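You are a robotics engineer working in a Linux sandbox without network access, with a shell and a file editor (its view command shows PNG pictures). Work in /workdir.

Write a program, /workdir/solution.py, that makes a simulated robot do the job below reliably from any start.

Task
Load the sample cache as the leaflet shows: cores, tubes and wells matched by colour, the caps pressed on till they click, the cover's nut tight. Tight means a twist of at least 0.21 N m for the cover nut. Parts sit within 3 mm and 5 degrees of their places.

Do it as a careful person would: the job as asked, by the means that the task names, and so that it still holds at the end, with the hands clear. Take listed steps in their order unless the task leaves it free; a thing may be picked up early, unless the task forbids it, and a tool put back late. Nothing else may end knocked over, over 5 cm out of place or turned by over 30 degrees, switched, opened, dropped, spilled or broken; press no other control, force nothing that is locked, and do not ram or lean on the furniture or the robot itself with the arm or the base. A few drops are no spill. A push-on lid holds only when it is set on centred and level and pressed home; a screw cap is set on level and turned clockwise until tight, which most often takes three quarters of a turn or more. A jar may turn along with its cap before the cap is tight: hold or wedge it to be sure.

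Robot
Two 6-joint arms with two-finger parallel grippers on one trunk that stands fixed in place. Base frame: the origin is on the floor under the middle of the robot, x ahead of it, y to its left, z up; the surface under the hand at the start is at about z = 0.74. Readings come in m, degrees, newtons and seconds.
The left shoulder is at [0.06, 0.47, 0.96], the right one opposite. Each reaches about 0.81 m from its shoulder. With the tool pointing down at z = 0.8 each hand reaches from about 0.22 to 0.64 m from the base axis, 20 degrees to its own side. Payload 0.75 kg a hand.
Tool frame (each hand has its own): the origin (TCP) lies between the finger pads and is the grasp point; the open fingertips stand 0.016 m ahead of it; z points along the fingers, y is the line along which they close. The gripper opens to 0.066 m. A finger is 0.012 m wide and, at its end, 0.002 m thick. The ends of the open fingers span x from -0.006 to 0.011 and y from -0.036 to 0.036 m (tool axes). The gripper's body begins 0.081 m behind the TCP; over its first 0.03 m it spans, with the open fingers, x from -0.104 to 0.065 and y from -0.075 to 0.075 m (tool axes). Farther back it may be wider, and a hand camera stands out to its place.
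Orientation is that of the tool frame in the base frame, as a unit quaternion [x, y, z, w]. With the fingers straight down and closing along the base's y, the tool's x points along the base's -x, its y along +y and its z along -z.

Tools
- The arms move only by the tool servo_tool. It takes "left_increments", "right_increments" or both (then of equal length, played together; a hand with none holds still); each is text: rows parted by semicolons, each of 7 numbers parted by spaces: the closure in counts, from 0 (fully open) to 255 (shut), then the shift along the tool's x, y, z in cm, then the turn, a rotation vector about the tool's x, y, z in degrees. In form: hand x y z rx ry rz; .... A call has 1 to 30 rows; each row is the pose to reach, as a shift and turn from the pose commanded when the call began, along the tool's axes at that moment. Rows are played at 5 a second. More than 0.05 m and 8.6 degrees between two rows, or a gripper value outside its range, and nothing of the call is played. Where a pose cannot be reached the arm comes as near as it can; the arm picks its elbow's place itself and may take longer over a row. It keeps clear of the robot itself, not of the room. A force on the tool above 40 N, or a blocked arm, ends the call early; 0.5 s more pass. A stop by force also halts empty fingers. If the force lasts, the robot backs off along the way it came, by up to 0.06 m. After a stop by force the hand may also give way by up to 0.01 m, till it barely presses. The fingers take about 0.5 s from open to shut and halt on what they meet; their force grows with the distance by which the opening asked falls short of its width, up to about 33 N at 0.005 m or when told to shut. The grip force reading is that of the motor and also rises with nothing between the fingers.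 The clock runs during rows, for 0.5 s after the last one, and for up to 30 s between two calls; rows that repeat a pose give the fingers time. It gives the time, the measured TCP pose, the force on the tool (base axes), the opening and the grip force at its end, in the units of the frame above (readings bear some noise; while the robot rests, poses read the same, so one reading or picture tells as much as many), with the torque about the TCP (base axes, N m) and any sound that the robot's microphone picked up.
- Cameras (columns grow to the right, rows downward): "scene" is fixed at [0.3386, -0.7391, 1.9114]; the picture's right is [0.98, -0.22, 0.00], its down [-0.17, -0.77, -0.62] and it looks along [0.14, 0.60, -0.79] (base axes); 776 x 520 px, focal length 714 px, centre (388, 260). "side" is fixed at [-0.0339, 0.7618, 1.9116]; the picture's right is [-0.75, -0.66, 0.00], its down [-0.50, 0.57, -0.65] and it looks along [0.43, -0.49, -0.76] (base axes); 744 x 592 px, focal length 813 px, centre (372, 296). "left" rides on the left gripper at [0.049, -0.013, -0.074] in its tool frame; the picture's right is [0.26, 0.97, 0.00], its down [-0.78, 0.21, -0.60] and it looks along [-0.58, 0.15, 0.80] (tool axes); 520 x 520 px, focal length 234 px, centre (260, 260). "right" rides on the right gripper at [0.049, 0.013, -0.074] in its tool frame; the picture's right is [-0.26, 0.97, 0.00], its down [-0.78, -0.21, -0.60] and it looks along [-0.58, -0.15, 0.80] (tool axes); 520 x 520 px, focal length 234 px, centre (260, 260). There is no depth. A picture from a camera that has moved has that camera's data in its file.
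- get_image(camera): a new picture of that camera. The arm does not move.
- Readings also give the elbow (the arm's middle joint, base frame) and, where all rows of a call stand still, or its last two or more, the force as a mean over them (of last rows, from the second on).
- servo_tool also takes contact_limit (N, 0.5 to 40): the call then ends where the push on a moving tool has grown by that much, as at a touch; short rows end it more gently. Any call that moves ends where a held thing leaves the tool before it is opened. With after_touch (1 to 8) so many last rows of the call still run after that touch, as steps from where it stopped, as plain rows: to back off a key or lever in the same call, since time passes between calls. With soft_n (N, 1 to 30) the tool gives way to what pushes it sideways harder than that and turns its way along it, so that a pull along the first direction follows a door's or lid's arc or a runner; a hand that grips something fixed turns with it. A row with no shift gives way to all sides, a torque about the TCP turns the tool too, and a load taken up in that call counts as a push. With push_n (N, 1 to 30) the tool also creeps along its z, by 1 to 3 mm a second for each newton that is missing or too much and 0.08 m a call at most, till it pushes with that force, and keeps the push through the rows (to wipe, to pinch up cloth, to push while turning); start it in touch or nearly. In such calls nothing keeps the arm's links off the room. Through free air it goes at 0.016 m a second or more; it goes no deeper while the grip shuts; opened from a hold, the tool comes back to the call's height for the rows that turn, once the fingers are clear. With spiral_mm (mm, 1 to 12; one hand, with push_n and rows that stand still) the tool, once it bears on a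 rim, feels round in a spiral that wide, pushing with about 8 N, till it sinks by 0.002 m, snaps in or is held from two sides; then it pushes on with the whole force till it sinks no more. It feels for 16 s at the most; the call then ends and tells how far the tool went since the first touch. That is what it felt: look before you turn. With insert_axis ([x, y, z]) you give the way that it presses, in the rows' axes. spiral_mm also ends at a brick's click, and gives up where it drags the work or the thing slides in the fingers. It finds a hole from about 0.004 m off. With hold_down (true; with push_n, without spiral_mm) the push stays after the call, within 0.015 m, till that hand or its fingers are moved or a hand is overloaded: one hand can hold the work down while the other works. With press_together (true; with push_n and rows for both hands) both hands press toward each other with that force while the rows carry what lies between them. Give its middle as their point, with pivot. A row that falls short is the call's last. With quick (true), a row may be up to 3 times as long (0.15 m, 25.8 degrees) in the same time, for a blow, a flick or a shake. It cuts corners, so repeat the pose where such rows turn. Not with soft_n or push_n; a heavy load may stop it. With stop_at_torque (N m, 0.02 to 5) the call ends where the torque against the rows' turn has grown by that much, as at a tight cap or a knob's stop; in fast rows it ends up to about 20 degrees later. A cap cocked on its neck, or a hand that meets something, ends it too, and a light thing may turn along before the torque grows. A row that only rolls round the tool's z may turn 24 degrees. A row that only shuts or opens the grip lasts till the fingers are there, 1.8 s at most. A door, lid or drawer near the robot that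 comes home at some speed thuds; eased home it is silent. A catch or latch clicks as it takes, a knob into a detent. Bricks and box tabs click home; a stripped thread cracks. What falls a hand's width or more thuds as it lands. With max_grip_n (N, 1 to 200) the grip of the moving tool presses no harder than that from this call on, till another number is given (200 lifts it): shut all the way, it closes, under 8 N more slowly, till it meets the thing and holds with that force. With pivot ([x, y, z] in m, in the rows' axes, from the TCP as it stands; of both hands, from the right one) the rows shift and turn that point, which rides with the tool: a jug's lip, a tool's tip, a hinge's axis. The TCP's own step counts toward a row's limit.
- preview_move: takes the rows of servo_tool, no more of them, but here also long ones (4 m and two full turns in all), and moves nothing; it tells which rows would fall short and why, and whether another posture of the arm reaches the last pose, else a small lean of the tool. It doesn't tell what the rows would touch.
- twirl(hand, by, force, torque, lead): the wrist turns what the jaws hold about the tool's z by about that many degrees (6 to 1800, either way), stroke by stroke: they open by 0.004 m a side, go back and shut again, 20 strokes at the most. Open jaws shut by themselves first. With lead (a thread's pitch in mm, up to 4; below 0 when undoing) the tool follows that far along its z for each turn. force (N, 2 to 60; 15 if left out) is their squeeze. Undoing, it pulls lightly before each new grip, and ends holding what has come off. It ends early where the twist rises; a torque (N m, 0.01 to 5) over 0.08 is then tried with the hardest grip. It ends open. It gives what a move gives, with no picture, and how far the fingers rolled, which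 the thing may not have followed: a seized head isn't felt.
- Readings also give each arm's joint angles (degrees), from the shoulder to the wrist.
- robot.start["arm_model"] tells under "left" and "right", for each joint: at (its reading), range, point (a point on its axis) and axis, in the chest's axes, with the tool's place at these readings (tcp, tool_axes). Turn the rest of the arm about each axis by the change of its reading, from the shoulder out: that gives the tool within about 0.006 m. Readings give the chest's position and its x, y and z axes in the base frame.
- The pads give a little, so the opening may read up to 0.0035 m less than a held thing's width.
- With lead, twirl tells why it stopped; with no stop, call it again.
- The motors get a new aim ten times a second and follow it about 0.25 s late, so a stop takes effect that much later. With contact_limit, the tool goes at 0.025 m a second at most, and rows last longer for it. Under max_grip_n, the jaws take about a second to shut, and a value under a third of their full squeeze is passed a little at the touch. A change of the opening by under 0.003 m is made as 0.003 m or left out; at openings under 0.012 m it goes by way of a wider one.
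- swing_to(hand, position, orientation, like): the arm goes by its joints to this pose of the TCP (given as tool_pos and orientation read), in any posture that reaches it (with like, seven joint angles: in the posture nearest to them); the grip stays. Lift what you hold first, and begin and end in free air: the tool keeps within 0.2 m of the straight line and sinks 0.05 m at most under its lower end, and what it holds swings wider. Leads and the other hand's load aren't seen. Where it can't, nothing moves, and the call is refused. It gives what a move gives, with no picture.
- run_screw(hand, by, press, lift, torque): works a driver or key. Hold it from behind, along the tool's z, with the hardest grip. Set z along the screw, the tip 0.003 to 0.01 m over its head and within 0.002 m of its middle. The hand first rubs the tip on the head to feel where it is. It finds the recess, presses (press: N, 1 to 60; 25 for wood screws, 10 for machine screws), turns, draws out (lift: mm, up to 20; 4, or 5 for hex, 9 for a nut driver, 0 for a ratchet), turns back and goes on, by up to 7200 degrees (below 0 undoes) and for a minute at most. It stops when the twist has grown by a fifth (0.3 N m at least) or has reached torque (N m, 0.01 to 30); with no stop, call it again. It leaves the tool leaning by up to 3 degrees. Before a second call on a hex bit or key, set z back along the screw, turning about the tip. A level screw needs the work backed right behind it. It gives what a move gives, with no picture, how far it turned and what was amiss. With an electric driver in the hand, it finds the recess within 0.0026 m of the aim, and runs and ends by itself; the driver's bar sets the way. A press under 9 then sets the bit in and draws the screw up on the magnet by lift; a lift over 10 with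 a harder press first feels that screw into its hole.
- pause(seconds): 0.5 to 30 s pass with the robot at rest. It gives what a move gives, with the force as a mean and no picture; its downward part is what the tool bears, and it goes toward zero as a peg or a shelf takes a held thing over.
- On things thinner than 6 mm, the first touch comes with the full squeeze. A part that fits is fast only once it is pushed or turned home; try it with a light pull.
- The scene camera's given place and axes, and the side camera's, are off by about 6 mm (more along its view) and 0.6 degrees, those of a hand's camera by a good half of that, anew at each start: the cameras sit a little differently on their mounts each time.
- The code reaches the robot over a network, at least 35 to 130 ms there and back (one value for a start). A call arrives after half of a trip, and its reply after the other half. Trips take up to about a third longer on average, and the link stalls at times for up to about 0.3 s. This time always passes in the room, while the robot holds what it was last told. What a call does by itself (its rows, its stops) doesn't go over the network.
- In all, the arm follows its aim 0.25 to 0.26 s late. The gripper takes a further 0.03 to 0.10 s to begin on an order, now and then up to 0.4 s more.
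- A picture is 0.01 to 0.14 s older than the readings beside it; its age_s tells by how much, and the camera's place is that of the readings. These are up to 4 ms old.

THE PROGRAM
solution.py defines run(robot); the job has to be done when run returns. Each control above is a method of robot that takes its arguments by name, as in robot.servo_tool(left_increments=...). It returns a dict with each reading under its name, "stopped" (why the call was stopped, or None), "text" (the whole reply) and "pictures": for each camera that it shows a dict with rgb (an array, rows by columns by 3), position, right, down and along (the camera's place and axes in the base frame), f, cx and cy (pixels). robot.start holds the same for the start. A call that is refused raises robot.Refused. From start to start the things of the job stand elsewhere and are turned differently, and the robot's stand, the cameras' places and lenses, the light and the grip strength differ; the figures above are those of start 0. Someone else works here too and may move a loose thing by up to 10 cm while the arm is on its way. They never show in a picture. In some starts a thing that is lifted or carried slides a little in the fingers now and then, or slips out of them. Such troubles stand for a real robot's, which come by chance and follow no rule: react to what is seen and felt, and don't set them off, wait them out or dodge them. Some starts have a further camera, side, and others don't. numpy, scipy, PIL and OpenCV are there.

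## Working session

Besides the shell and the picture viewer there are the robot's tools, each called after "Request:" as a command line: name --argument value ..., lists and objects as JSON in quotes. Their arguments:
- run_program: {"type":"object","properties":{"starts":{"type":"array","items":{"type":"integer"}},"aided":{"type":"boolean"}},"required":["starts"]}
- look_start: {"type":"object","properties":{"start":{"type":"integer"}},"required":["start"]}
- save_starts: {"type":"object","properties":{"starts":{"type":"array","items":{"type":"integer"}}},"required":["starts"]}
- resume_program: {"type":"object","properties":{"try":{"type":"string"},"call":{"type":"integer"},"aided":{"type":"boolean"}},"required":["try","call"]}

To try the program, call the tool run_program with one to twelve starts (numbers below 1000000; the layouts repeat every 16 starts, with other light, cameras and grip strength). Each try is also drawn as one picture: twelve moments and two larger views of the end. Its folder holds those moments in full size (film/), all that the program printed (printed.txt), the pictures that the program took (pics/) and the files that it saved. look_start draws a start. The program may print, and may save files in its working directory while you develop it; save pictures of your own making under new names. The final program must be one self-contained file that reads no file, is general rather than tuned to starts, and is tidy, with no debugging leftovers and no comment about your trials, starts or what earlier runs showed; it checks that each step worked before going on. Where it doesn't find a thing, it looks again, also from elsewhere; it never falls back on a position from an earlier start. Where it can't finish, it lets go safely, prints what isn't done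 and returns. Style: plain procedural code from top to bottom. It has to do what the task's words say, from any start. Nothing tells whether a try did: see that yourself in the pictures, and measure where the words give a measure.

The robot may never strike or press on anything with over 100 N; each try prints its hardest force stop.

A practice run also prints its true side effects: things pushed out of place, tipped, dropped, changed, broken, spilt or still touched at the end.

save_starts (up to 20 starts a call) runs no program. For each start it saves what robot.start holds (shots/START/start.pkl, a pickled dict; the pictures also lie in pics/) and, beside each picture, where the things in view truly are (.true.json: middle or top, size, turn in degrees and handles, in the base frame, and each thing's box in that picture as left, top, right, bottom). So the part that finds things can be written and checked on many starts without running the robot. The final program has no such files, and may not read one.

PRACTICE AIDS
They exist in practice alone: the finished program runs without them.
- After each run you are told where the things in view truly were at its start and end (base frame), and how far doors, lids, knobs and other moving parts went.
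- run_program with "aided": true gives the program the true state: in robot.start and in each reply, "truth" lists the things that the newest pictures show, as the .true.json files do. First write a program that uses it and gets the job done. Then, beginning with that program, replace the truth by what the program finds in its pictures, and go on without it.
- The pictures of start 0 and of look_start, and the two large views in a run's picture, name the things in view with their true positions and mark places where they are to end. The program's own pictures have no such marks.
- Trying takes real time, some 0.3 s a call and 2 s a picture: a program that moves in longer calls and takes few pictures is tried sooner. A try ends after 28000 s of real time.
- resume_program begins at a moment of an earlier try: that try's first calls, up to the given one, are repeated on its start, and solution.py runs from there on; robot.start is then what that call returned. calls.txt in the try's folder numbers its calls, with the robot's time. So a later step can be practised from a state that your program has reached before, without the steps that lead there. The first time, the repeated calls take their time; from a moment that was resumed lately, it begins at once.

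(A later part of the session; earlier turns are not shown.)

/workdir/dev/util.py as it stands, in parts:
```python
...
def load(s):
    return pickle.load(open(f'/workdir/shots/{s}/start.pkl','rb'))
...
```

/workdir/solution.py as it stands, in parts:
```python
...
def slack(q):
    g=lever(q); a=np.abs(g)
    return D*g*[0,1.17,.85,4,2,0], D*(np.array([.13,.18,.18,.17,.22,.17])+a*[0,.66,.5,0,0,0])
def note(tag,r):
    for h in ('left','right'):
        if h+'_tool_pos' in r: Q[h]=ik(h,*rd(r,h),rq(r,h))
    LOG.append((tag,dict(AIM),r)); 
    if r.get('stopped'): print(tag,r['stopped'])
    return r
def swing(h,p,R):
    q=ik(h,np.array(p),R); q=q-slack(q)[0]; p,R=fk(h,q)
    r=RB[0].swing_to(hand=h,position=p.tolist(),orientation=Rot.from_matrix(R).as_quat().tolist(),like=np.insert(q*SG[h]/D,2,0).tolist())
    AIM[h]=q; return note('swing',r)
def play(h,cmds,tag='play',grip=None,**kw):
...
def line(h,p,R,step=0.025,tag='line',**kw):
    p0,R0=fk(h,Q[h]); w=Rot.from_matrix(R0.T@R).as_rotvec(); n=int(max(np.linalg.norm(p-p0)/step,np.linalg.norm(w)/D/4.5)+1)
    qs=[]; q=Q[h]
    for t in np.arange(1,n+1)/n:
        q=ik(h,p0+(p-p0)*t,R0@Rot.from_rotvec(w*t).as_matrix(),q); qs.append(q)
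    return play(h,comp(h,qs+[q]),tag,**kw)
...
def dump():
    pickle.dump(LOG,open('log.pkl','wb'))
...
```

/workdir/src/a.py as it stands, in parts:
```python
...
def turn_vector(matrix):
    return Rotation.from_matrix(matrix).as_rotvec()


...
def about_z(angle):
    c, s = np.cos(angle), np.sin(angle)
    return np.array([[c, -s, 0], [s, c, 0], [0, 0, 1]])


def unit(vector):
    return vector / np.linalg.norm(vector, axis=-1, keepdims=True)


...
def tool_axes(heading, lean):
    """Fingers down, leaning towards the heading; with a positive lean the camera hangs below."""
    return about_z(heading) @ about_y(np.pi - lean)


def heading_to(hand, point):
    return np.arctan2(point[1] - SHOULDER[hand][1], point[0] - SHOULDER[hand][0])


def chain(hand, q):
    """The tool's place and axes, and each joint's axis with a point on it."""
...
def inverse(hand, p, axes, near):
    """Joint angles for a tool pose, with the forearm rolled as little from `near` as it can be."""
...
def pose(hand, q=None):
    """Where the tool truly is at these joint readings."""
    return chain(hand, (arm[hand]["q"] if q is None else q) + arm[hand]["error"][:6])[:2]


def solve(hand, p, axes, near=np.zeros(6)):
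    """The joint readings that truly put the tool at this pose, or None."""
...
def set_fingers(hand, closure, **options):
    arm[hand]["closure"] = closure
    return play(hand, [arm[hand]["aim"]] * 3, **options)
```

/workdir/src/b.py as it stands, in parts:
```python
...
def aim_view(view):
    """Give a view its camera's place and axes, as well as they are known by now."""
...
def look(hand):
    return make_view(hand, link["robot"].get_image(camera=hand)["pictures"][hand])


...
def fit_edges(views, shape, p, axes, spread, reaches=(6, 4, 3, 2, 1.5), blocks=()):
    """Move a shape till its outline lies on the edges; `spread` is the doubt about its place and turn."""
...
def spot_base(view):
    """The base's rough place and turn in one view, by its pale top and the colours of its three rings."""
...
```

View /workdir/v/a.png

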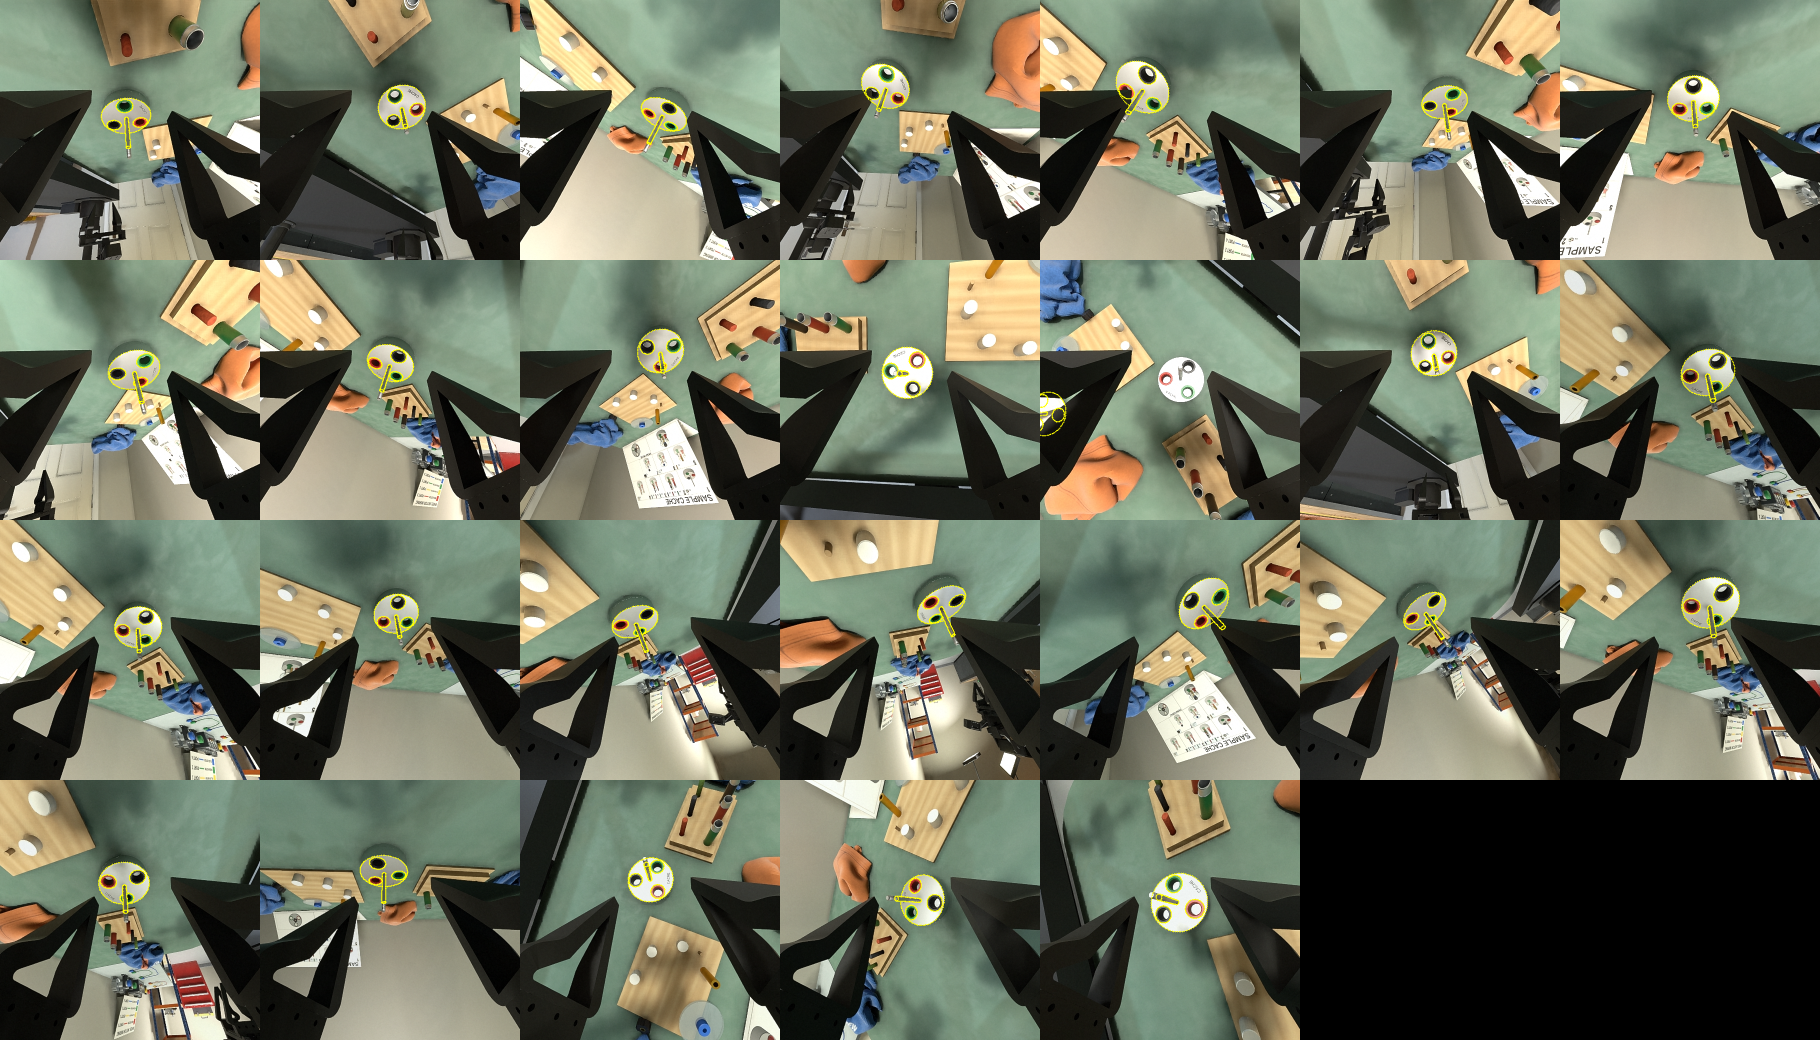

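```bash
cd /workdir; cat > src/c.py <<'E'

# ---------------------------------------------------------------- calibration by the base

# An arm's errors: six joint offsets, then the shift and the turn of its camera on the mount.
ERROR_SPREAD = np.r_[np.array([1.5, 0.8, 0.8, 3, 2, 2.5]) * DEG, [3.5 * MM] * 3, [0.35 * DEG] * 3]
SIGHT_SPREAD = np.r_[[0.25 * MM] * 3, [0.1 * DEG] * 3]
sightings = []
base_places = []


def base_pose():
    x, y, yaw = base_places[-1]
    return np.array([x, y, TABLE_Z]), about_z(yaw)


def sighting_error(sighting):
    """How far a sighting puts the base from its place, and how that changes with the errors and the place."""
    view = aim_view(sighting)
    p, axes = view["eye"] + view["axes"] @ sighting["p"], view["axes"] @ sighting["turn"]
    x, y, yaw = base_places[sighting["place"]]
    _, tool, joint_axes, points = chain(view["hand"], view["q"] + arm[view["hand"]]["error"][:6])
    slope = np.zeros((6, 15))
    slope[:, :6] = np.c_[np.cross(joint_axes, p - points), joint_axes].T
    slope[:3, 6:9] = tool
    slope[:, 9:12] = np.c_[np.cross(tool.T, p - view["eye"]), tool.T].T
    slope[[0, 1, 5], [12, 13, 14]] = -1
    whiten = sighting["whiten"] @ np.kron(np.eye(2), view["axes"].T)
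    return whiten @ np.r_[p - [x, y, TABLE_Z], turn_vector(axes @ about_z(-yaw))], whiten @ slope


def calibrate(robust=True):
    """Fit both arms' errors and the base's places to all sightings; gives the misfit that is left."""
    size = 24 + 3 * len(base_places)
    prior = np.r_[np.tile(ERROR_SPREAD ** -2, 2), np.full(size - 24, 1e-3)]
    for _ in range(4):
        known = np.r_[arm["left"]["error"], arm["right"]["error"], np.zeros(size - 24)]
        normal, pull, misfit = np.diag(prior), -prior * known, prior @ known ** 2
        for sighting in sightings:
            error, slope = sighting_error(sighting)
            first, place = 12 * HANDS.index(sighting["hand"]), 24 + 3 * sighting["place"]
            columns = np.r_[first:first + 12, place:place + 3]
            weight = 1 / np.sqrt(1 + error @ error / 20) if robust else 1
            normal[np.ix_(columns, columns)] += weight * slope.T @ slope
            pull[columns] -= weight * slope.T @ error
            misfit += error @ error
        step = np.linalg.solve(normal, pull)
        for i, hand in enumerate(HANDS):
            arm[hand]["error"] = arm[hand]["error"] + step[12 * i:12 * i + 12]
        base_places[:] = list(np.array(base_places) + step[24:].reshape(-1, 3))
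    link["doubt"] = np.linalg.inv(normal)
    return misfit


def add_sighting(view, fit, moved=False):
    """Learn from one fit of the base; one that does not agree with the others means that the base has moved."""
    to_camera = np.kron(np.eye(2), view["axes"].T)
    doubt = to_camera @ np.linalg.inv(fit["information"] + np.eye(6)) @ to_camera.T + np.diag(SIGHT_SPREAD ** 2)
    sighting = {"hand": view["hand"], "q": view["q"], "p": (fit["p"] - view["eye"]) @ view["axes"],
                "turn": view["axes"].T @ fit["axes"], "whiten": np.linalg.cholesky(np.linalg.inv(doubt)).T,
                "place": len(base_places) - 1}
    if base_places and not moved:
        error, slope = sighting_error(sighting)
        first = 12 * HANDS.index(view["hand"])
        columns = np.r_[first:first + 12, -3:0]
        moved = error @ np.linalg.solve(np.eye(6) + slope @ link["doubt"][np.ix_(columns, columns)] @ slope.T, error) > 60
    if moved or not base_places:
        base_places.append(np.r_[fit["p"][:2], np.arctan2(fit["axes"][1, 0], fit["axes"][0, 0])])
        sighting["place"] += 1
    sightings.append(sighting)
    calibrate()

E
cat > dev/t2.py <<'E'
import pickle,sys,time
for n in 'abc': exec(open('/workdir/src/%s.py'%n).read())
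np.set_printoptions(precision=2,suppress=True,linewidth=200)
V=pickle.load(open('dev/t1.pkl','rb'))
for src in (0,1):
    sightings.clear(); base_places.clear()
    for h in HANDS: arm[h]['error']=np.zeros(12)
    for v in V:
        if v['fit']['support']<.7: continue
        v=dict(v); h=v['hand']
        if src:
            P=v['P']; M=np.array([P['right'],P['down'],P['along']]).T; u,_,w=np.linalg.svd(M); R=u@w@CAMERA_AXES[h].T
            v['q']=inverse(h,P['position']-R@CAMERA_PLACE[h],R,v['q'])
        t0=time.time(); add_sighting(v,v['fit'])
    print(src,len(base_places),base_places,time.time()-t0)
    for i,h in enumerate(HANDS):
        sc=np.r_[[DEG]*6,[MM]*3,[DEG]*3]
        print(h,arm[h]['error']/sc,np.sqrt(np.diag(link['doubt']))[12*i:12*i+12]/sc)
        E=[]
        for s in sightings:
            if s['hand']==h:
                e,_=sighting_error(s); W=s['whiten']@np.kron(np.eye(2),s['axes'].T); E.append(np.r_[np.linalg.solve(W,e)/[MM,MM,MM,DEG,DEG,DEG],e@e])
        print(np.sqrt(np.mean(np.square(E),0)),np.mean(E,0))
E
python3 dev/t2.py
```

```text
0 1 [array([ 0.45,  0.05, -0.75])] 0.047383785247802734
left [-0.18  0.13  0.05  0.23 -0.58  2.47 -5.58  0.24  1.52 -0.    0.28  0.06] [0.03 0.05 0.07 0.02 0.04 0.35 0.23 0.34 0.3  0.04 0.05 0.35]
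[0.29 0.35 0.37 0.24 0.2  0.1  3.46] [-0.05 -0.11 -0.05 -0.01  0.02  0.03  2.75]
right [-0.27  0.14 -0.08  0.39  0.16  1.96  1.32 -1.98 -0.59  0.14  0.23  0.06] [0.02 0.04 0.06 0.02 0.04 0.35 0.22 0.36 0.26 0.04 0.05 0.35]
[0.29 0.24 0.32 0.19 0.2  0.09 3.31] [ 0.06 -0.02  0.01 -0.1  -0.06 -0.02  2.7 ]
1 1 [array([ 0.45,  0.05, -0.75])] 0.047979116439819336
left [-0.18  0.15  0.05  0.24 -0.55  2.5  -5.63  0.23  1.51 -0.02  0.26  0.06] [0.03 0.05 0.07 0.02 0.04 0.35 0.22 0.34 0.3  0.04 0.05 0.35]
[0.25 0.36 0.35 0.26 0.19 0.09 2.55] [-0.04 -0.11 -0.05 -0.01  0.02  0.03  2.  ]
right [-0.23  0.04 -0.02  0.4   0.16  2.02  1.21 -1.94 -0.37  0.13  0.25  0.06] [0.02 0.04 0.06 0.02 0.04 0.35 0.22 0.35 0.26 0.04 0.05 0.35]
[0.26 0.29 0.33 0.21 0.21 0.08 3.  ] [ 0.04 -0.01  0.04 -0.11 -0.07 -0.02  2.31]
```

```bash
cd /workdir; cat > dev/dbg.py <<'E'

# ======== development harness
import pickle, time, traceback
np.set_printoptions(precision=2, suppress=True, linewidth=200)
LOG = []
OUT = open('out.txt', 'w')
def say(*a):
    print(*a, file=OUT, flush=True)
class Spy:
    def __init__(s, robot):
        s.robot = robot; s.start = robot.start; s.Refused = robot.Refused; s.n = 0; s.t0 = time.time()
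    def __getattr__(s, name):
        def call(**kw):
            r = getattr(s.robot, name)(**kw); s.n += 1
            q = {k: v for k, v in r.items() if k != 'pictures'}
            q['pictures'] = {c: {k: v for k, v in P.items() if k != 'rgb'} for c, P in r.get('pictures', {}).items()}
            LOG.append((s.n, name, kw, q, {h: {k: (v.copy() if isinstance(v, np.ndarray) else v) for k, v in arm[h].items() if k in ('q', 'aim', 'error', 'opening', 'closure')} for h in HANDS}))
            if r.get('stopped'): say('  !', s.n, name, r['stopped'][:200])
            extra = [l for l in r['text'].split('\n') if l and not l.startswith(('time', 'left_', 'right_', 'chest', 'left joints', 'right joints', 'stopped'))]
            if extra and name != 'get_image': say('  >', s.n, name, extra)
            return r
        return call
def true(name):
    r = link['robot'].get_image(camera='scene')
    return [t for t in r['truth'] if t['name'] == name]
def run(robot):
    link['robot'] = Spy(robot); note(robot.start)
    try:
        main()
    except Exception:
        say(traceback.format_exc()); print(traceback.format_exc()[-600:])
    finally:
        pickle.dump((LOG, {h: arm[h]['error'] for h in HANDS}, base_places, link.get('keep')), open('log.pkl', 'wb'))
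        say('calls', link['robot'].n, 'real', round(time.time() - link['robot'].t0))
E
cat > dev/m1.py <<'E'
def gaze(hand,point,dh,lean,s):
    R=tool_axes(heading_to(hand,point)+dh*DEG,lean*DEG); return solve(hand,point-s*R[:,2],R)
def sight(hand,moved=False):
    v=look(hand); s,p,R=spot_base(v)
    f=fit_edges([v],BASE_SHAPE,p,R,[.02,.02,.02,.1,.1,.1],(9,6,4,3,2,1.5,1.5))
    if f['support']>.7 and f['count']>120: add_sighting(v,f,moved)
    say(hand,'sight',round(s,2),f['p']*1000,f['count'],round(f['support'],2),len(base_places))
def park(hand):
    p=np.array([.27,.36 if hand=='left' else -.36,1.0]); swing(hand,solve(hand,p,tool_axes(heading_to(hand,p),0)))
def show(tag,h,r):
    s=arm[h]; say(tag,pose(h)[0]*1000,s['q']/DEG,(s['aim']-s['q']+slack(s['q'])[0])/DEG,np.r_[r[h+'_wrist_force'],r[h+'_moment']])
def main():
    park('right'); park('left')
    for h in HANDS:
        if not base_places: swing(h,gaze(h,np.array([.55,.05,.77]),0,25,.28)); sight(h)
        for dh,lean,s in ((0,25,.2),(40,40,.2),(-40,40,.2),(0,55,.2),(0,35,.15),(-70,30,.25),(70,30,.25)):
            q=gaze(h,base_pose()[0]+.03*UP,dh,lean,s)
            if q is not None: swing(h,q); sight(h)
        park(h); say(h,arm[h]['error']/np.r_[[DEG]*6,[MM]*3,[DEG]*3])
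    if link['robot'].start['left_tool_pos'][0]==0.3918:
        swing('left',solve('left',np.array([.30,.14,1.02]),tool_axes(-90*DEG,62*DEG)))
        for cl in (0,255):
            set_fingers('right',cl)
            for roll in (-90,-45,0,45,90,135,180):
                swing('right',solve('right',np.array([.30,-.08,.93]),tool_axes(roll*DEG,0))); look('left')
        set_fingers('right',0); park('right'); park('left')
    h='left'
    for k in range(2):
        b=base_pose()[0]; R=tool_axes(heading_to(h,b),40*DEG); p=b+.05*UP
        swing(h,solve(h,p-.16*R[:,2],R)); sight(h)
    line(h,p-.08*R[:,2],R); sight(h); b=base_pose()[0]; p=b+.05*UP
    line(h,p,R,.01); r=set_fingers(h,255); show('grip',h,r); say(true('cache base')[0]['centre'],base_places[-1])
    p0,R0=pose(h); u=np.array([-1,0,0.])
    goal=np.array([.34,-.01,p[2]]); way=[np.array([.40,p[1],p[2]]),goal]; F=8
    for w in way:
        for i in range(30):
            pn=pose(h)[0]; d=(w-pn)*[1,1,0]
            if np.linalg.norm(d)<.01: break
            u=unit(d); pd=pn+u*min(.02,np.linalg.norm(d)); pd[2]=p[2]
            qd=solve(h,pd,R0,arm[h]['q']); _,_,ax,pt=chain(h,qd); J=np.cross(ax,pd-pt)
            s,fr=slack(qd); r=play(h,[qd-s+fr*np.sign(qd-arm[h]['q'])+J@(u*F)/[260,260,280,170,170,170]]*2,step=.008); show('drag%d'%F,h,r)
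            if np.linalg.norm(pose(h)[0]-pn)<.012: F+=3
            if r['stopped']: break
        t=true('cache base')[0]; say(t['centre'],t['yaw'],t['tilt'])
    q=arm[h]['q']; r=play(h,[q-slack(q)[0]]*2,step=.008); show('relax',h,r); set_fingers(h,0); p,R=pose(h); line(h,p-.12*R[:,2],R); sight(h,True)
    t=true('cache base')[0]; say(t['centre'],t['yaw'],t['tilt'],base_places[-1])
    rng=np.random.default_rng(0)
    R=tool_axes(heading_to(h,p),20*DEG); c=np.r_[p[:2],.92]; swing(h,solve(h,c,R))
    for i in range(12):
        g=c+rng.normal(0,.003,3); q=solve(h,g,R); line(h,g+.03*UP,R); line(h,g,R,.01); E=[(pose(h)[0]-g)@about_z(heading_to(h,p))*1000]
        for k in range(3):
            s=arm[h]; e=q-s['q']; sg,fr=slack(q); lag=s['aim']+sg-s['q']
            new=np.where(np.abs(e)<.03*DEG,lag*.5,np.where(lag*e>0,np.sign(e)*np.maximum(np.abs(lag),.6*fr),np.sign(e)*fr*.8))
            play(h,[q-sg+new]*2); E.append((pose(h)[0]-g)@about_z(heading_to(h,p))*1000)
        say('settle',*E)
E
cat > build.sh <<'E'
#!/bin/bash
# usage: build.sh main.py  (development build)
cd /workdir; cat src/[a-y].py dev/dbg.py dev/$1 > solution.py; python3 -m py_compile solution.py && wc -l solution.py
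E
chmod +x build.sh; ./build.sh m1.py
```

```text
528 solution.py
```

Request:
run_program --starts '[0,4,14]' --aided true

```text
start 0: the program ran to its end; ended at 365 s after 174 calls; force stops 0; side effects: none; picture: runs/007_start0/film.png
truly, at the start (base frame, m): cache base middle [0.534, 0.162, 0.803], turned -10.0 degrees; black tube middle [0.598, 0.466, 0.759], turned -54.0 degrees; black basalt core middle [0.525, 0.335, 0.777], turned 90.0 degrees; red tube middle [0.635, 0.356, 0.775], turned 93.0 degrees; red sandstone core middle [0.525, 0.28, 0.777], turned 90.0 degrees; green tube middle [0.591, 0.28, 0.783], turned 90.0 degrees; green olivine core middle [0.525, 0.39, 0.777], turned 90.0 degrees; brass spacer middle [0.602, 0.069, 0.77], turned 2.0 degrees; cache cover middle [0.616, -0.122, 0.756], turned 1.0 degrees; seal cap middle [0.473, 0.037, 0.76], turned -137.0 degrees; seal cap middle [0.51, -0.032, 0.76], turned -177.0 degrees; seal cap middle [0.466, -0.075, 0.76], turned 107.0 degrees; cover nut middle [0.445, -0.151, 0.748], turned -85.0 degrees; core holder middle [0.558, 0.335, 0.752], turned -90.0 degrees; cap board middle [0.558, -0.055, 0.753], turned -90.0 degrees; blue t-shirt middle [0.54, 0.562, 0.767], its own corners (two of the hem, then the upper outer ends) [[0.643, 0.514, 0.742], [0.543, 0.624, 0.741], [0.543, 0.603, 0.76], [0.576, 0.482, 0.741]], the middle of its top edge [0.472, 0.583, 0.745], 21% lying open
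truly, at the end (base frame, m): cache base middle [0.37, 0.007, 0.803], turned -18.0 degrees; black tube middle [0.598, 0.466, 0.759], turned -54.0 degrees; black basalt core middle [0.525, 0.335, 0.777], turned 90.0 degrees; red tube middle [0.635, 0.356, 0.775], turned 93.0 degrees; red sandstone core middle [0.525, 0.28, 0.777], turned 90.0 degrees; green tube middle [0.591, 0.28, 0.783], turned 90.0 degrees; green olivine core middle [0.525, 0.39, 0.777], turned 90.0 degrees; brass spacer middle [0.602, 0.069, 0.77], turned 2.0 degrees; cache cover middle [0.616, -0.122, 0.756], turned 1.0 degrees; seal cap middle [0.473, 0.037, 0.76], turned -137.0 degrees; seal cap middle [0.51, -0.032, 0.76], turned -177.0 degrees; seal cap middle [0.466, -0.075, 0.76], turned 107.0 degrees; cover nut middle [0.445, -0.151, 0.748], turned -85.0 degrees; cap board middle [0.558, -0.055, 0.753], turned -90.0 degrees; blue t-shirt middle [0.526, -0.327, 0.768], its own corners (two of the hem, then the upper outer ends) [[0.548, -0.245, 0.742], [0.625, -0.41, 0.749], [0.502, -0.384, 0.741], [0.509, -0.3, 0.741]], the middle of its top edge [0.506, -0.392, 0.743], 20% lying open; core holder middle [0.558, 0.335, 0.752], turned -90.0 degrees

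start 4: the program ran to its end; ended at 215 s after 126 calls; force stops 0; side effects: none; picture: runs/007_start4/film.png
truly, at the start (base frame, m): cache base middle [0.588, 0.054, 0.803], turned 174.0 degrees; black tube middle [0.576, 0.302, 0.783], turned 92.0 degrees; black basalt core middle [0.512, 0.245, 0.777], turned 92.0 degrees; red tube middle [0.634, 0.306, 0.775], turned -64.0 degrees; red sandstone core middle [0.514, 0.19, 0.777], turned 92.0 degrees; green tube middle [0.58, 0.192, 0.783], turned 92.0 degrees; green olivine core middle [0.51, 0.3, 0.777], turned 92.0 degrees; brass spacer middle [0.666, -0.05, 0.77], turned 150.0 degrees; cache cover middle [0.587, -0.225, 0.756], turned 78.0 degrees; seal cap middle [0.534, -0.087, 0.76], turned -5.0 degrees; seal cap middle [0.487, -0.102, 0.76], turned 103.0 degrees; seal cap middle [0.482, -0.174, 0.76], turned -105.0 degrees; cover nut middle [0.493, -0.245, 0.756], turned 90.0 degrees; core holder middle [0.545, 0.246, 0.752], turned -88.0 degrees; cap board middle [0.558, -0.155, 0.753], turned -90.0 degrees; blue t-shirt middle [0.54, 0.46, 0.769], its own corners (two of the hem, then the upper outer ends) [[0.642, 0.412, 0.742], [0.543, 0.524, 0.741], [0.543, 0.503, 0.76], [0.576, 0.381, 0.741]], the middle of its top edge [0.472, 0.483, 0.745], 21% lying open
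truly, at the end (base frame, m): cache base middle [0.341, -0.006, 0.803], turned 177.0 degrees; black tube middle [0.576, 0.302, 0.783], turned 92.0 degrees; black basalt core middle [0.512, 0.245, 0.777], turned 92.0 degrees; red tube middle [0.634, 0.306, 0.775], turned -64.0 degrees; red sandstone core middle [0.514, 0.19, 0.777], turned 92.0 degrees; green tube middle [0.58, 0.192, 0.783], turned 92.0 degrees; green olivine core middle [0.51, 0.3, 0.777], turned 92.0 degrees; brass spacer middle [0.666, -0.05, 0.77], turned 150.0 degrees; cache cover middle [0.587, -0.225, 0.756], turned 78.0 degrees; seal cap middle [0.534, -0.087, 0.76], turned -5.0 degrees; seal cap middle [0.487, -0.102, 0.76], turned 103.0 degrees; seal cap middle [0.482, -0.174, 0.76], turned -105.0 degrees; cover nut middle [0.493, -0.245, 0.756], turned 90.0 degrees; cap board middle [0.558, -0.155, 0.753], turned -90.0 degrees; blue t-shirt middle [0.526, -0.427, 0.768], its own corners (two of the hem, then the upper outer ends) [[0.548, -0.345, 0.742], [0.625, -0.51, 0.749], [0.502, -0.484, 0.741], [0.509, -0.4, 0.741]], the middle of its top edge [0.506, -0.492, 0.743], 20% lying open; core holder middle [0.545, 0.246, 0.752], turned -88.0 degrees

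start 14: the program ran to its end; ended at 242 s after 134 calls; force stops 0; side effects: none; picture: runs/007_start14/film.png
truly, at the start (base frame, m): cache base middle [0.528, 0.158, 0.803], turned -93.0 degrees; black tube middle [0.635, 0.426, 0.775], turned 83.0 degrees; black basalt core middle [0.496, 0.326, 0.777], turned 100.0 degrees; red tube middle [0.561, 0.337, 0.783], turned 100.0 degrees; red sandstone core middle [0.506, 0.272, 0.777], turned 100.0 degrees; green tube middle [0.571, 0.283, 0.783], turned 100.0 degrees; green olivine core middle [0.487, 0.38, 0.777], turned 100.0 degrees; brass spacer middle [0.592, 0.029, 0.778], turned -96.0 degrees; cache cover middle [0.664, -0.13, 0.756], turned -79.0 degrees; seal cap middle [0.553, -0.007, 0.76], turned -85.0 degrees; seal cap middle [0.507, -0.024, 0.76], turned 87.0 degrees; seal cap middle [0.448, -0.125, 0.752], turned -5.0 degrees; cover nut middle [0.5, -0.139, 0.756], turned 87.0 degrees; core holder middle [0.529, 0.332, 0.752], turned -80.0 degrees; blue t-shirt middle [0.54, 0.56, 0.769], its own corners (two of the hem, then the upper outer ends) [[0.642, 0.512, 0.742], [0.543, 0.624, 0.741], [0.543, 0.603, 0.76], [0.576, 0.481, 0.741]], the middle of its top edge [0.472, 0.583, 0.745], 21% lying open; cap board middle [0.57, -0.053, 0.753], turned -93.0 degrees
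truly, at the end (base frame, m): cache base middle [0.334, -0.001, 0.803], turned -99.0 degrees; black tube middle [0.635, 0.426, 0.775], turned 83.0 degrees; black basalt core middle [0.496, 0.326, 0.777], turned 100.0 degrees; red tube middle [0.561, 0.337, 0.783], turned 100.0 degrees; red sandstone core middle [0.506, 0.272, 0.777], turned 100.0 degrees; green tube middle [0.571, 0.283, 0.783], turned 100.0 degrees; green olivine core middle [0.487, 0.38, 0.777], turned 100.0 degrees; brass spacer middle [0.592, 0.029, 0.778], turned -96.0 degrees; cache cover middle [0.664, -0.13, 0.756], turned -79.0 degrees; seal cap middle [0.553, -0.007, 0.76], turned -85.0 degrees; seal cap middle [0.507, -0.024, 0.76], turned 87.0 degrees; seal cap middle [0.448, -0.125, 0.752], turned -5.0 degrees; cover nut middle [0.5, -0.139, 0.756], turned 87.0 degrees; cap board middle [0.57, -0.053, 0.753], turned -93.0 degrees; blue t-shirt middle [0.526, -0.327, 0.768], its own corners (two of the hem, then the upper outer ends) [[0.548, -0.245, 0.742], [0.625, -0.41, 0.749], [0.502, -0.384, 0.741], [0.509, -0.3, 0.741]], the middle of its top edge [0.506, -0.392, 0.743], 20% lying open; core holder middle [0.529, 0.332, 0.752], turned -80.0 degrees
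```

```bash
cd /workdir; cut -c1-190 runs/007_start4/out.txt; grep -v "drag\|settle" runs/007_start0/out.txt | cut -c1-160; grep drag runs/007_start0/out.txt | tail -8 | cut -c1-190
```

```text
left sight 3.22 [597.18  48.53 743.38] 199 0.91 1
left sight 3.59 [586.4   47.88 739.59] 253 0.96 1
left sight 3.54 [585.75  46.31 741.27] 249 0.95 1
left sight 3.57 [580.99  45.11 739.91] 248 0.96 1
left sight 3.69 [581.23  46.11 741.14] 261 0.9 1
left sight 3.72 [579.4   47.6  739.98] 281 0.95 1
left [ 0.    0.1   0.35 -1.62  0.84  2.02  0.92  1.05 -6.27  0.05  0.13  0.03]
right sight 3.09 [572.66  50.44 738.66] 247 0.96 1
right sight 3.26 [586.38  52.18 738.61] 261 0.96 1
right sight 3.65 [586.88  58.09 740.38] 249 0.94 1
right sight 3.28 [592.85  54.55 741.3 ] 258 0.91 2
right sight 3.47 [586.45  56.93 740.18] 274 0.93 3
right [ 2.05  0.59 -0.41 -4.35 -1.24  1.87 -3.7   0.39  1.13  0.31 -0.06  0.03]
left sight 3.64 [586.35  57.11 739.79] 268 0.93 3
left sight 3.69 [586.72  56.54 740.18] 272 0.94 3
left sight 3.83 [586.31  56.59 740.39] 322 0.96 3
grip [590.15  53.85 800.2 ] [-39.09  53.39  63.59   1.54  20.95  -2.17] [-0.14  1.41  0.55  0.26 -0.43 -0.14] [-0.9   1.3   1.7   0.05  0.15  0.09]
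[0.588, 0.054, 0.803] [0.59 0.06 0.43]
drag8 [581.23  58.69 802.72] [-39.52  50.73  69.21   4.64  16.56  -5.99] [-1.74 -0.03  1.49 -0.22  0.19 -0.07] [16.6  -9.3  -4.3  -0.04 -0.06  0.03]
drag11 [571.39  62.1  803.08] [-39.8   48.86  73.01   4.69  14.56  -6.02] [-2.01  0.19  1.44  0.63  0.43 -1.18] [16.5  -8.3  -3.6   0.02 -0.08 -0.03]
drag14 [561.45  65.45 803.24] [-40.18  47.14  76.44   5.89  12.98  -7.59] [-2.37  0.37  1.53  1.05  0.37 -1.6 ] [15.7  -8.5  -2.6   0.04 -0.11 -0.02]
drag17 [551.9   68.84 803.26] [-40.73  45.56  79.64   9.95  11.52 -12.12] [-2.61  0.48  1.68 -0.88  0.25  0.42] [13.7  -5.7  -2.2  -0.19 -0.25 -0.04]
drag20 [542.69  70.81 802.83] [-41.2  44.3  82.2  11.8  10.5 -14.1] [-2.93  0.39  2.22 -0.12 -0.19 -0.6 ] [17.   -7.3  -1.8  -0.03 -0.1   0.01]
drag23 [533.46  72.62 802.92] [-41.7  43.   84.9  14.6   9.1 -17.1] [-3.32  0.55  2.16  0.58 -0.02 -1.55] [14.9  -7.1  -0.8   0.04 -0.14 -0.07]
drag26 [522.31  74.11 803.37] [-42.35  41.52  87.88  18.38   7.63 -21.43] [-3.61  0.95  1.68  1.28  0.28 -2.19] [13.4  -3.5   1.5  -0.09 -0.33 -0.04]
drag29 [512.18  75.57 803.41] [-43.09  40.26  90.63  26.93   6.26 -30.78] [-4.04  1.    1.68 -0.22  0.36 -0.53] [14.6  -4.6  -0.5  -0.03 -0.09 -0.04]
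drag32 [505.25  74.5  801.92] [-43.7  39.8  92.1  34.1   5.3 -38.2] [-4.55  2.13  2.61  0.72  0.22 -1.84] [15.8  -5.7   4.1   0.01 -0.12 -0.05]
drag35 [491.59  73.12 801.08] [-44.9  38.7  94.1  38.5   5.6 -43.1] [-4.36  0.98  1.92  2.52 -0.11 -3.7 ] [14.7  -5.3  -1.2   0.03 -0.08 -0.04]
drag35 [478.05  71.77 801.45] [-46.17  37.46  96.67  52.14   5.06 -58.37] [-4.49  1.07  1.67  1.86 -0.7  -2.45] [14.4  -3.1  -1.4   0.   -0.07 -0.04]
drag35 [471.62  71.68 800.42] [-46.8  37.   98.   62.7   4.9 -69.3] [-5.31  2.12  2.5   3.61 -0.31 -4.9 ] [17.8  -1.8   4.1  -0.21 -0.14 -0.2 ]
drag38 [465.33  71.59 800.7 ] [-47.4  36.4  99.2  69.6   5.  -76.9] [-5.71  2.23  2.44  2.17 -0.55 -3.29] [16.4  -0.6   6.   -0.1  -0.06 -0.19]
drag41 [459.95  71.33 800.27] [-47.9  36.  100.1  73.9   5.1 -81.2] [-6.22  2.16  2.6   2.7  -0.7  -4.35] [18.7   1.    4.2  -0.08 -0.21 -0.22]
drag44 [445.93  66.7  800.23] [-49.28  35.18 101.5   74.73   5.09 -82.87] [-5.77  2.6   2.04  5.46 -0.69 -6.75] [11.    5.9  10.5   0.1  -0.07 -0.05]
drag44 [436.67  64.88 798.92] [-50.6  34.8 102.8  85.1   6.2 -94.8] [-6.23  2.24  2.28  0.87 -0.86 -2.03] [16.3   2.8   9.6  -0.04 -0.02 -0.13]
drag47 [423.88  60.3  799.05] [-52.3  34.2 103.9  87.    7.2 -97.4] [-6.02  2.33  2.3   2.2  -1.4  -3.59] [14.5   2.8   8.9   0.1  -0.13  0.05]
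drag47 [408.73  56.63 798.21] [ -54.1   33.5  105.5   91.1    8.  -102.7] [-5.75  2.45  2.18  1.09 -1.08 -2.68] [17.8  -0.4  10.1  -0.09 -0.03 -0.26]
[0.405, 0.061, 0.803] 175.0 0
drag47 [380.18  22.81 798.22] [-58.9  34.7 103.2  85.9   8.9 -99.8] [-4.02  0.91 -0.24  0.3  -1.02 -0.88] [ 3.4   9.2   0.2   0.16 -0.13  0.03]
drag47 [347.62  -8.76 798.56] [-64.72  36.13  99.88  74.83  13.05 -92.7 ] [-4.02  1.04 -0.32  2.36 -1.13 -3.26] [ 5.5  11.4   0.2   0.04 -0.02 -0.13]
[0.342, -0.003, 0.803] 177.0 0
relax [346.15 -10.89 798.73] [-64.87  36.22  99.65  74.19  12.86 -92.01] [ 0.15 -0.09  0.24  0.65  0.19 -0.69] [  1.4   -5.3  -10.5   -0.03  -0.2    0.05]
left sight 2.96 [339.84  -5.96 741.9 ] 296 0.96 4
[0.341, -0.006, 0.803] 177.0 0 [ 0.34 -0.    0.47]
settle [2.69 1.13 8.43] [-0.25  0.61  0.32] [ 1.75 -1.03  1.66] [2.72 0.42 6.15]
settle [2.06 0.36 8.05] [ 0.1   0.03 -0.51] [-0.08  1.31  2.23] [-0.07  0.71  2.15]
settle [2.3  0.32 8.38] [ 0.18  0.39 -0.32] [1.26 1.58 1.46] [2.62 0.24 6.83]
settle [1.71 0.69 6.74] [ 0.7  -0.59  1.22] [-1.65  1.42 -1.67] [-0.98 -0.1   1.43]
settle [2.37 0.58 7.84] [-1.07 -0.55 -1.36] [-0.32  1.14  2.65] [1.77 0.55 3.32]
settle [2.31 0.45 8.11] [0.48 0.57 0.7 ] [0.65 1.85 1.47] [1.56 1.22 1.87]
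settle [2.51 0.05 8.77] [-0.14 -0.15  0.04] [2.03 0.07 2.84] [ 2.88 -0.52  6.71]
settle [ 2.71 -1.2   8.72] [-0.91 -0.85 -0.61] [1.13 0.48 1.23] [1.18 1.96 5.24]
settle [2.21 0.42 7.64] [ 0.72  0.81 -0.31] [-1.77  0.47  0.93] [3.32 0.36 7.92]
settle [2.74 0.37 8.81] [-0.02 -0.58 -0.31] [ 2.13 -0.21  4.56] [ 2.7  -0.17  4.42]
settle [3.08 0.36 6.75] [0.05 0.02 0.74] [2.25 2.09 5.86] [ 2.92 -0.45  4.46]
settle [1.73 0.1  5.72] [0.7  0.58 2.24] [ 1.79 -0.1   2.73] [2.55 0.9  5.61]
calls 126 real 222
left sight 3.19 [549.63 155.39 741.41] 221 0.96 1
left sight 3.07 [531.92 154.79 740.3 ] 251 0.94 1
left sight 3.19 [533.71 157.17 743.62] 258 0.93 1
left sight 3.25 [527.22 154.36 739.3 ] 250 0.94 1
left sight 2.93 [525.95 153.22 740.45] 255 0.88 1
left sight 3.11 [524.72 155.7  739.99] 277 0.95 1
left sight 2.85 [524.22 154.55 739.77] 223 0.96 1
left sight 3.17 [524.35 154.19 740.26] 230 0.93 1
left [-0.09 -0.03  0.08 -2.31  1.48  0.94  3.   -1.57 -6.41 -0.22  0.21  0.02]
right sight 3.18 [550.66 149.7  741.5 ] 253 0.84 1
right sight 3.36 [515.39 167.17 742.72] 276 0.91 1
right [ 1.85  0.11  0.3  -4.7   0.07  1.11 -1.49 -0.65 -0.86  0.03  0.02  0.02]
left sight 3.19 [530.13 162.95 739.82] 264 0.94 1
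left sight 3.15 [529.93 162.29 739.88] 264 0.95 1
left sight 3.23 [530.74 163.74 739.97] 312 0.93 1
grip [535.6  159.51 799.25] [-34.   36.6  99.1   5.5   1.6  -3.7] [-0.29  1.32  0.43 -1.77 -0.36  1.71] [-2.8   4.    1.7  -0.16 -0.15  0.  ]
[0.534, 0.162, 0.803] [ 0.53  0.16 -2.78]
[0.405, 0.165, 0.803] -4.0 0
  ! 106 servo_tool stopped in row 3 (left hand): the arm was blocked; the commanded pose is now the measured one
  > 106 servo_tool ['stops so far: 1']
[0.37, 0.007, 0.803] -18.0 0
  > 108 servo_tool ['stops so far: 1']
relax [373.96  -0.18 798.45] [ -63.82   38.15   96.63 -107.06  -22.08   86.96] [ 0.02  0.05 -0.03  0.66  0.18 -0.66] [ 0.2  -0.2  -8.1  -0.01 -0.15  0.  ]
  > 109 servo_tool ['stops so far: 1']
  > 110 servo_tool ['stops so far: 1']
left sight 2.94 [365.2    5.25 739.67] 280 0.97 2
[0.37, 0.007, 0.803] -18.0 0 [ 0.36  0.01 -2.92]
  > 113 servo_tool ['stops so far: 1']
  > 114 servo_tool ['stops so far: 1']
  > 115 servo_tool ['stops so far: 1']
  > 116 servo_tool ['stops so far: 1']
  > 117 servo_tool ['stops so far: 1']
  > 118 servo_tool ['stops so far: 1']
  > 119 servo_tool ['stops so far: 1']
  > 120 servo_tool ['stops so far: 1']
  > 121 servo_tool ['stops so far: 1']
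  > 122 servo_tool ['stops so far: 1']
  > 123 servo_tool ['stops so far: 1']
  > 124 servo_tool ['stops so far: 1']
  > 125 servo_tool ['stops so far: 1']
  > 126 servo_tool ['stops so far: 1']
  > 127 servo_tool ['stops so far: 1']
  > 128 servo_tool ['stops so far: 1']
  > 129 servo_tool ['stops so far: 1']
  > 130 servo_tool ['stops so far: 1']
  > 131 servo_tool ['stops so far: 1']
  > 132 servo_tool ['stops so far: 1']
  > 133 servo_tool ['stops so far: 1']
  > 134 servo_tool ['stops so far: 1']
  > 135 servo_tool ['stops so far: 1']
  > 136 servo_tool ['stops so far: 1']
  > 137 servo_tool ['stops so far: 1']
  > 138 servo_tool ['stops so far: 1']
  > 139 servo_tool ['stops so far: 1']
  > 140 servo_tool ['stops so far: 1']
  > 141 servo_tool ['stops so far: 1']
  > 142 servo_tool ['stops so far: 1']
  > 143 servo_tool ['stops so far: 1']
  > 144 servo_tool ['stops so far: 1']
  > 145 servo_tool ['stops so far: 1']
  > 146 servo_tool ['stops so far: 1']
  > 147 servo_tool ['stops so far: 1']
  > 148 servo_tool ['stops so far: 1']
  > 149 servo_tool ['stops so far: 1']
  > 150 servo_tool ['stops so far: 1']
  > 151 servo_tool ['stops so far: 1']
  > 152 servo_tool ['stops so far: 1']
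  > 153 servo_tool ['stops so far: 1']
  > 154 servo_tool ['stops so far: 1']
  > 155 servo_tool ['stops so far: 1']
  > 156 servo_tool ['stops so far: 1']
  > 157 servo_tool ['stops so far: 1']
  > 158 servo_tool ['stops so far: 1']
  > 159 servo_tool ['stops so far: 1']
  > 160 servo_tool ['stops so far: 1']
  > 161 servo_tool ['stops so far: 1']
  > 162 servo_tool ['stops so far: 1']
  > 163 servo_tool ['stops so far: 1']
  > 164 servo_tool ['stops so far: 1']
  > 165 servo_tool ['stops so far: 1']
  > 166 servo_tool ['stops so far: 1']
  > 167 servo_tool ['stops so far: 1']
  > 168 servo_tool ['stops so far: 1']
  > 169 servo_tool ['stops so far: 1']
  > 170 servo_tool ['stops so far: 1']
  > 171 servo_tool ['stops so far: 1']
  > 172 servo_tool ['stops so far: 1']
  > 173 servo_tool ['stops so far: 1']
  > 174 servo_tool ['stops so far: 1']
calls 174 real 397
drag47 [420.87 172.8  797.97] [-43.43  25.45 124.09 -31.2  -14.94  25.1 ] [-6.46  2.    2.01  0.06  1.73 -1.19] [19.4   4.4  10.8   0.12 -0.01 -0.12]
drag50 [405.36 159.67 796.82] [-46.2  25.3 124.5 -34.1 -15.1  27.1] [-4.82  1.92  1.83  1.26  1.61 -2.42] [13.9   3.5  10.4   0.08 -0.13 -0.06]
drag50 [379.3  111.88 796.6 ] [-52.93  26.98 120.54 -46.76 -13.78  36.94] [-1.28  0.16 -0.81  2.33 -0.5  -2.53] [ -2.7    6.3  -11.3   -0.07  -0.22  -0.05]
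drag50 [342.01  54.98 797.97] [-61.83  29.52 114.78 -70.08 -15.32  54.14] [-0.11 -0.24 -1.06  1.31 -0.32 -1.51] [ -4.4    5.3  -11.6   -0.05  -0.29   0.03]
drag50 [319.03  -1.97 807.06] [-68.7  33.2 105.3 -92.5 -19.7  71. ] [-0.29 -0.46 -1.07  1.21 -0.19 -1.69] [ -2.6    6.6  -14.4   -0.13  -0.11  -0.11]
drag50 [379.67   7.13 800.62] [ -64.16   38.18   96.53 -105.71  -25.7    82.8 ] [-0.37 -0.21 -1.57 -0.05 -0.39 -0.03] [ -2.7    7.9  -14.7   -0.15  -0.15  -0.16]
drag50 [373.98  -1.46 798.44] [ -63.86   38.26   96.47 -106.72  -21.96   86.84] [-7.6   1.27  1.33 -0.58  2.36 -1.52] [14.5   8.7   9.9   0.27 -0.08 -0.06]
drag53 [374.27  -0.94 798.59] [ -63.8   38.2   96.6 -106.4  -21.9   86.3] [ 0.    1.17  0.34 -0.09  0.01  0.  ] [-1.1   1.2  -0.5   0.07  0.03  0.1 ]
```

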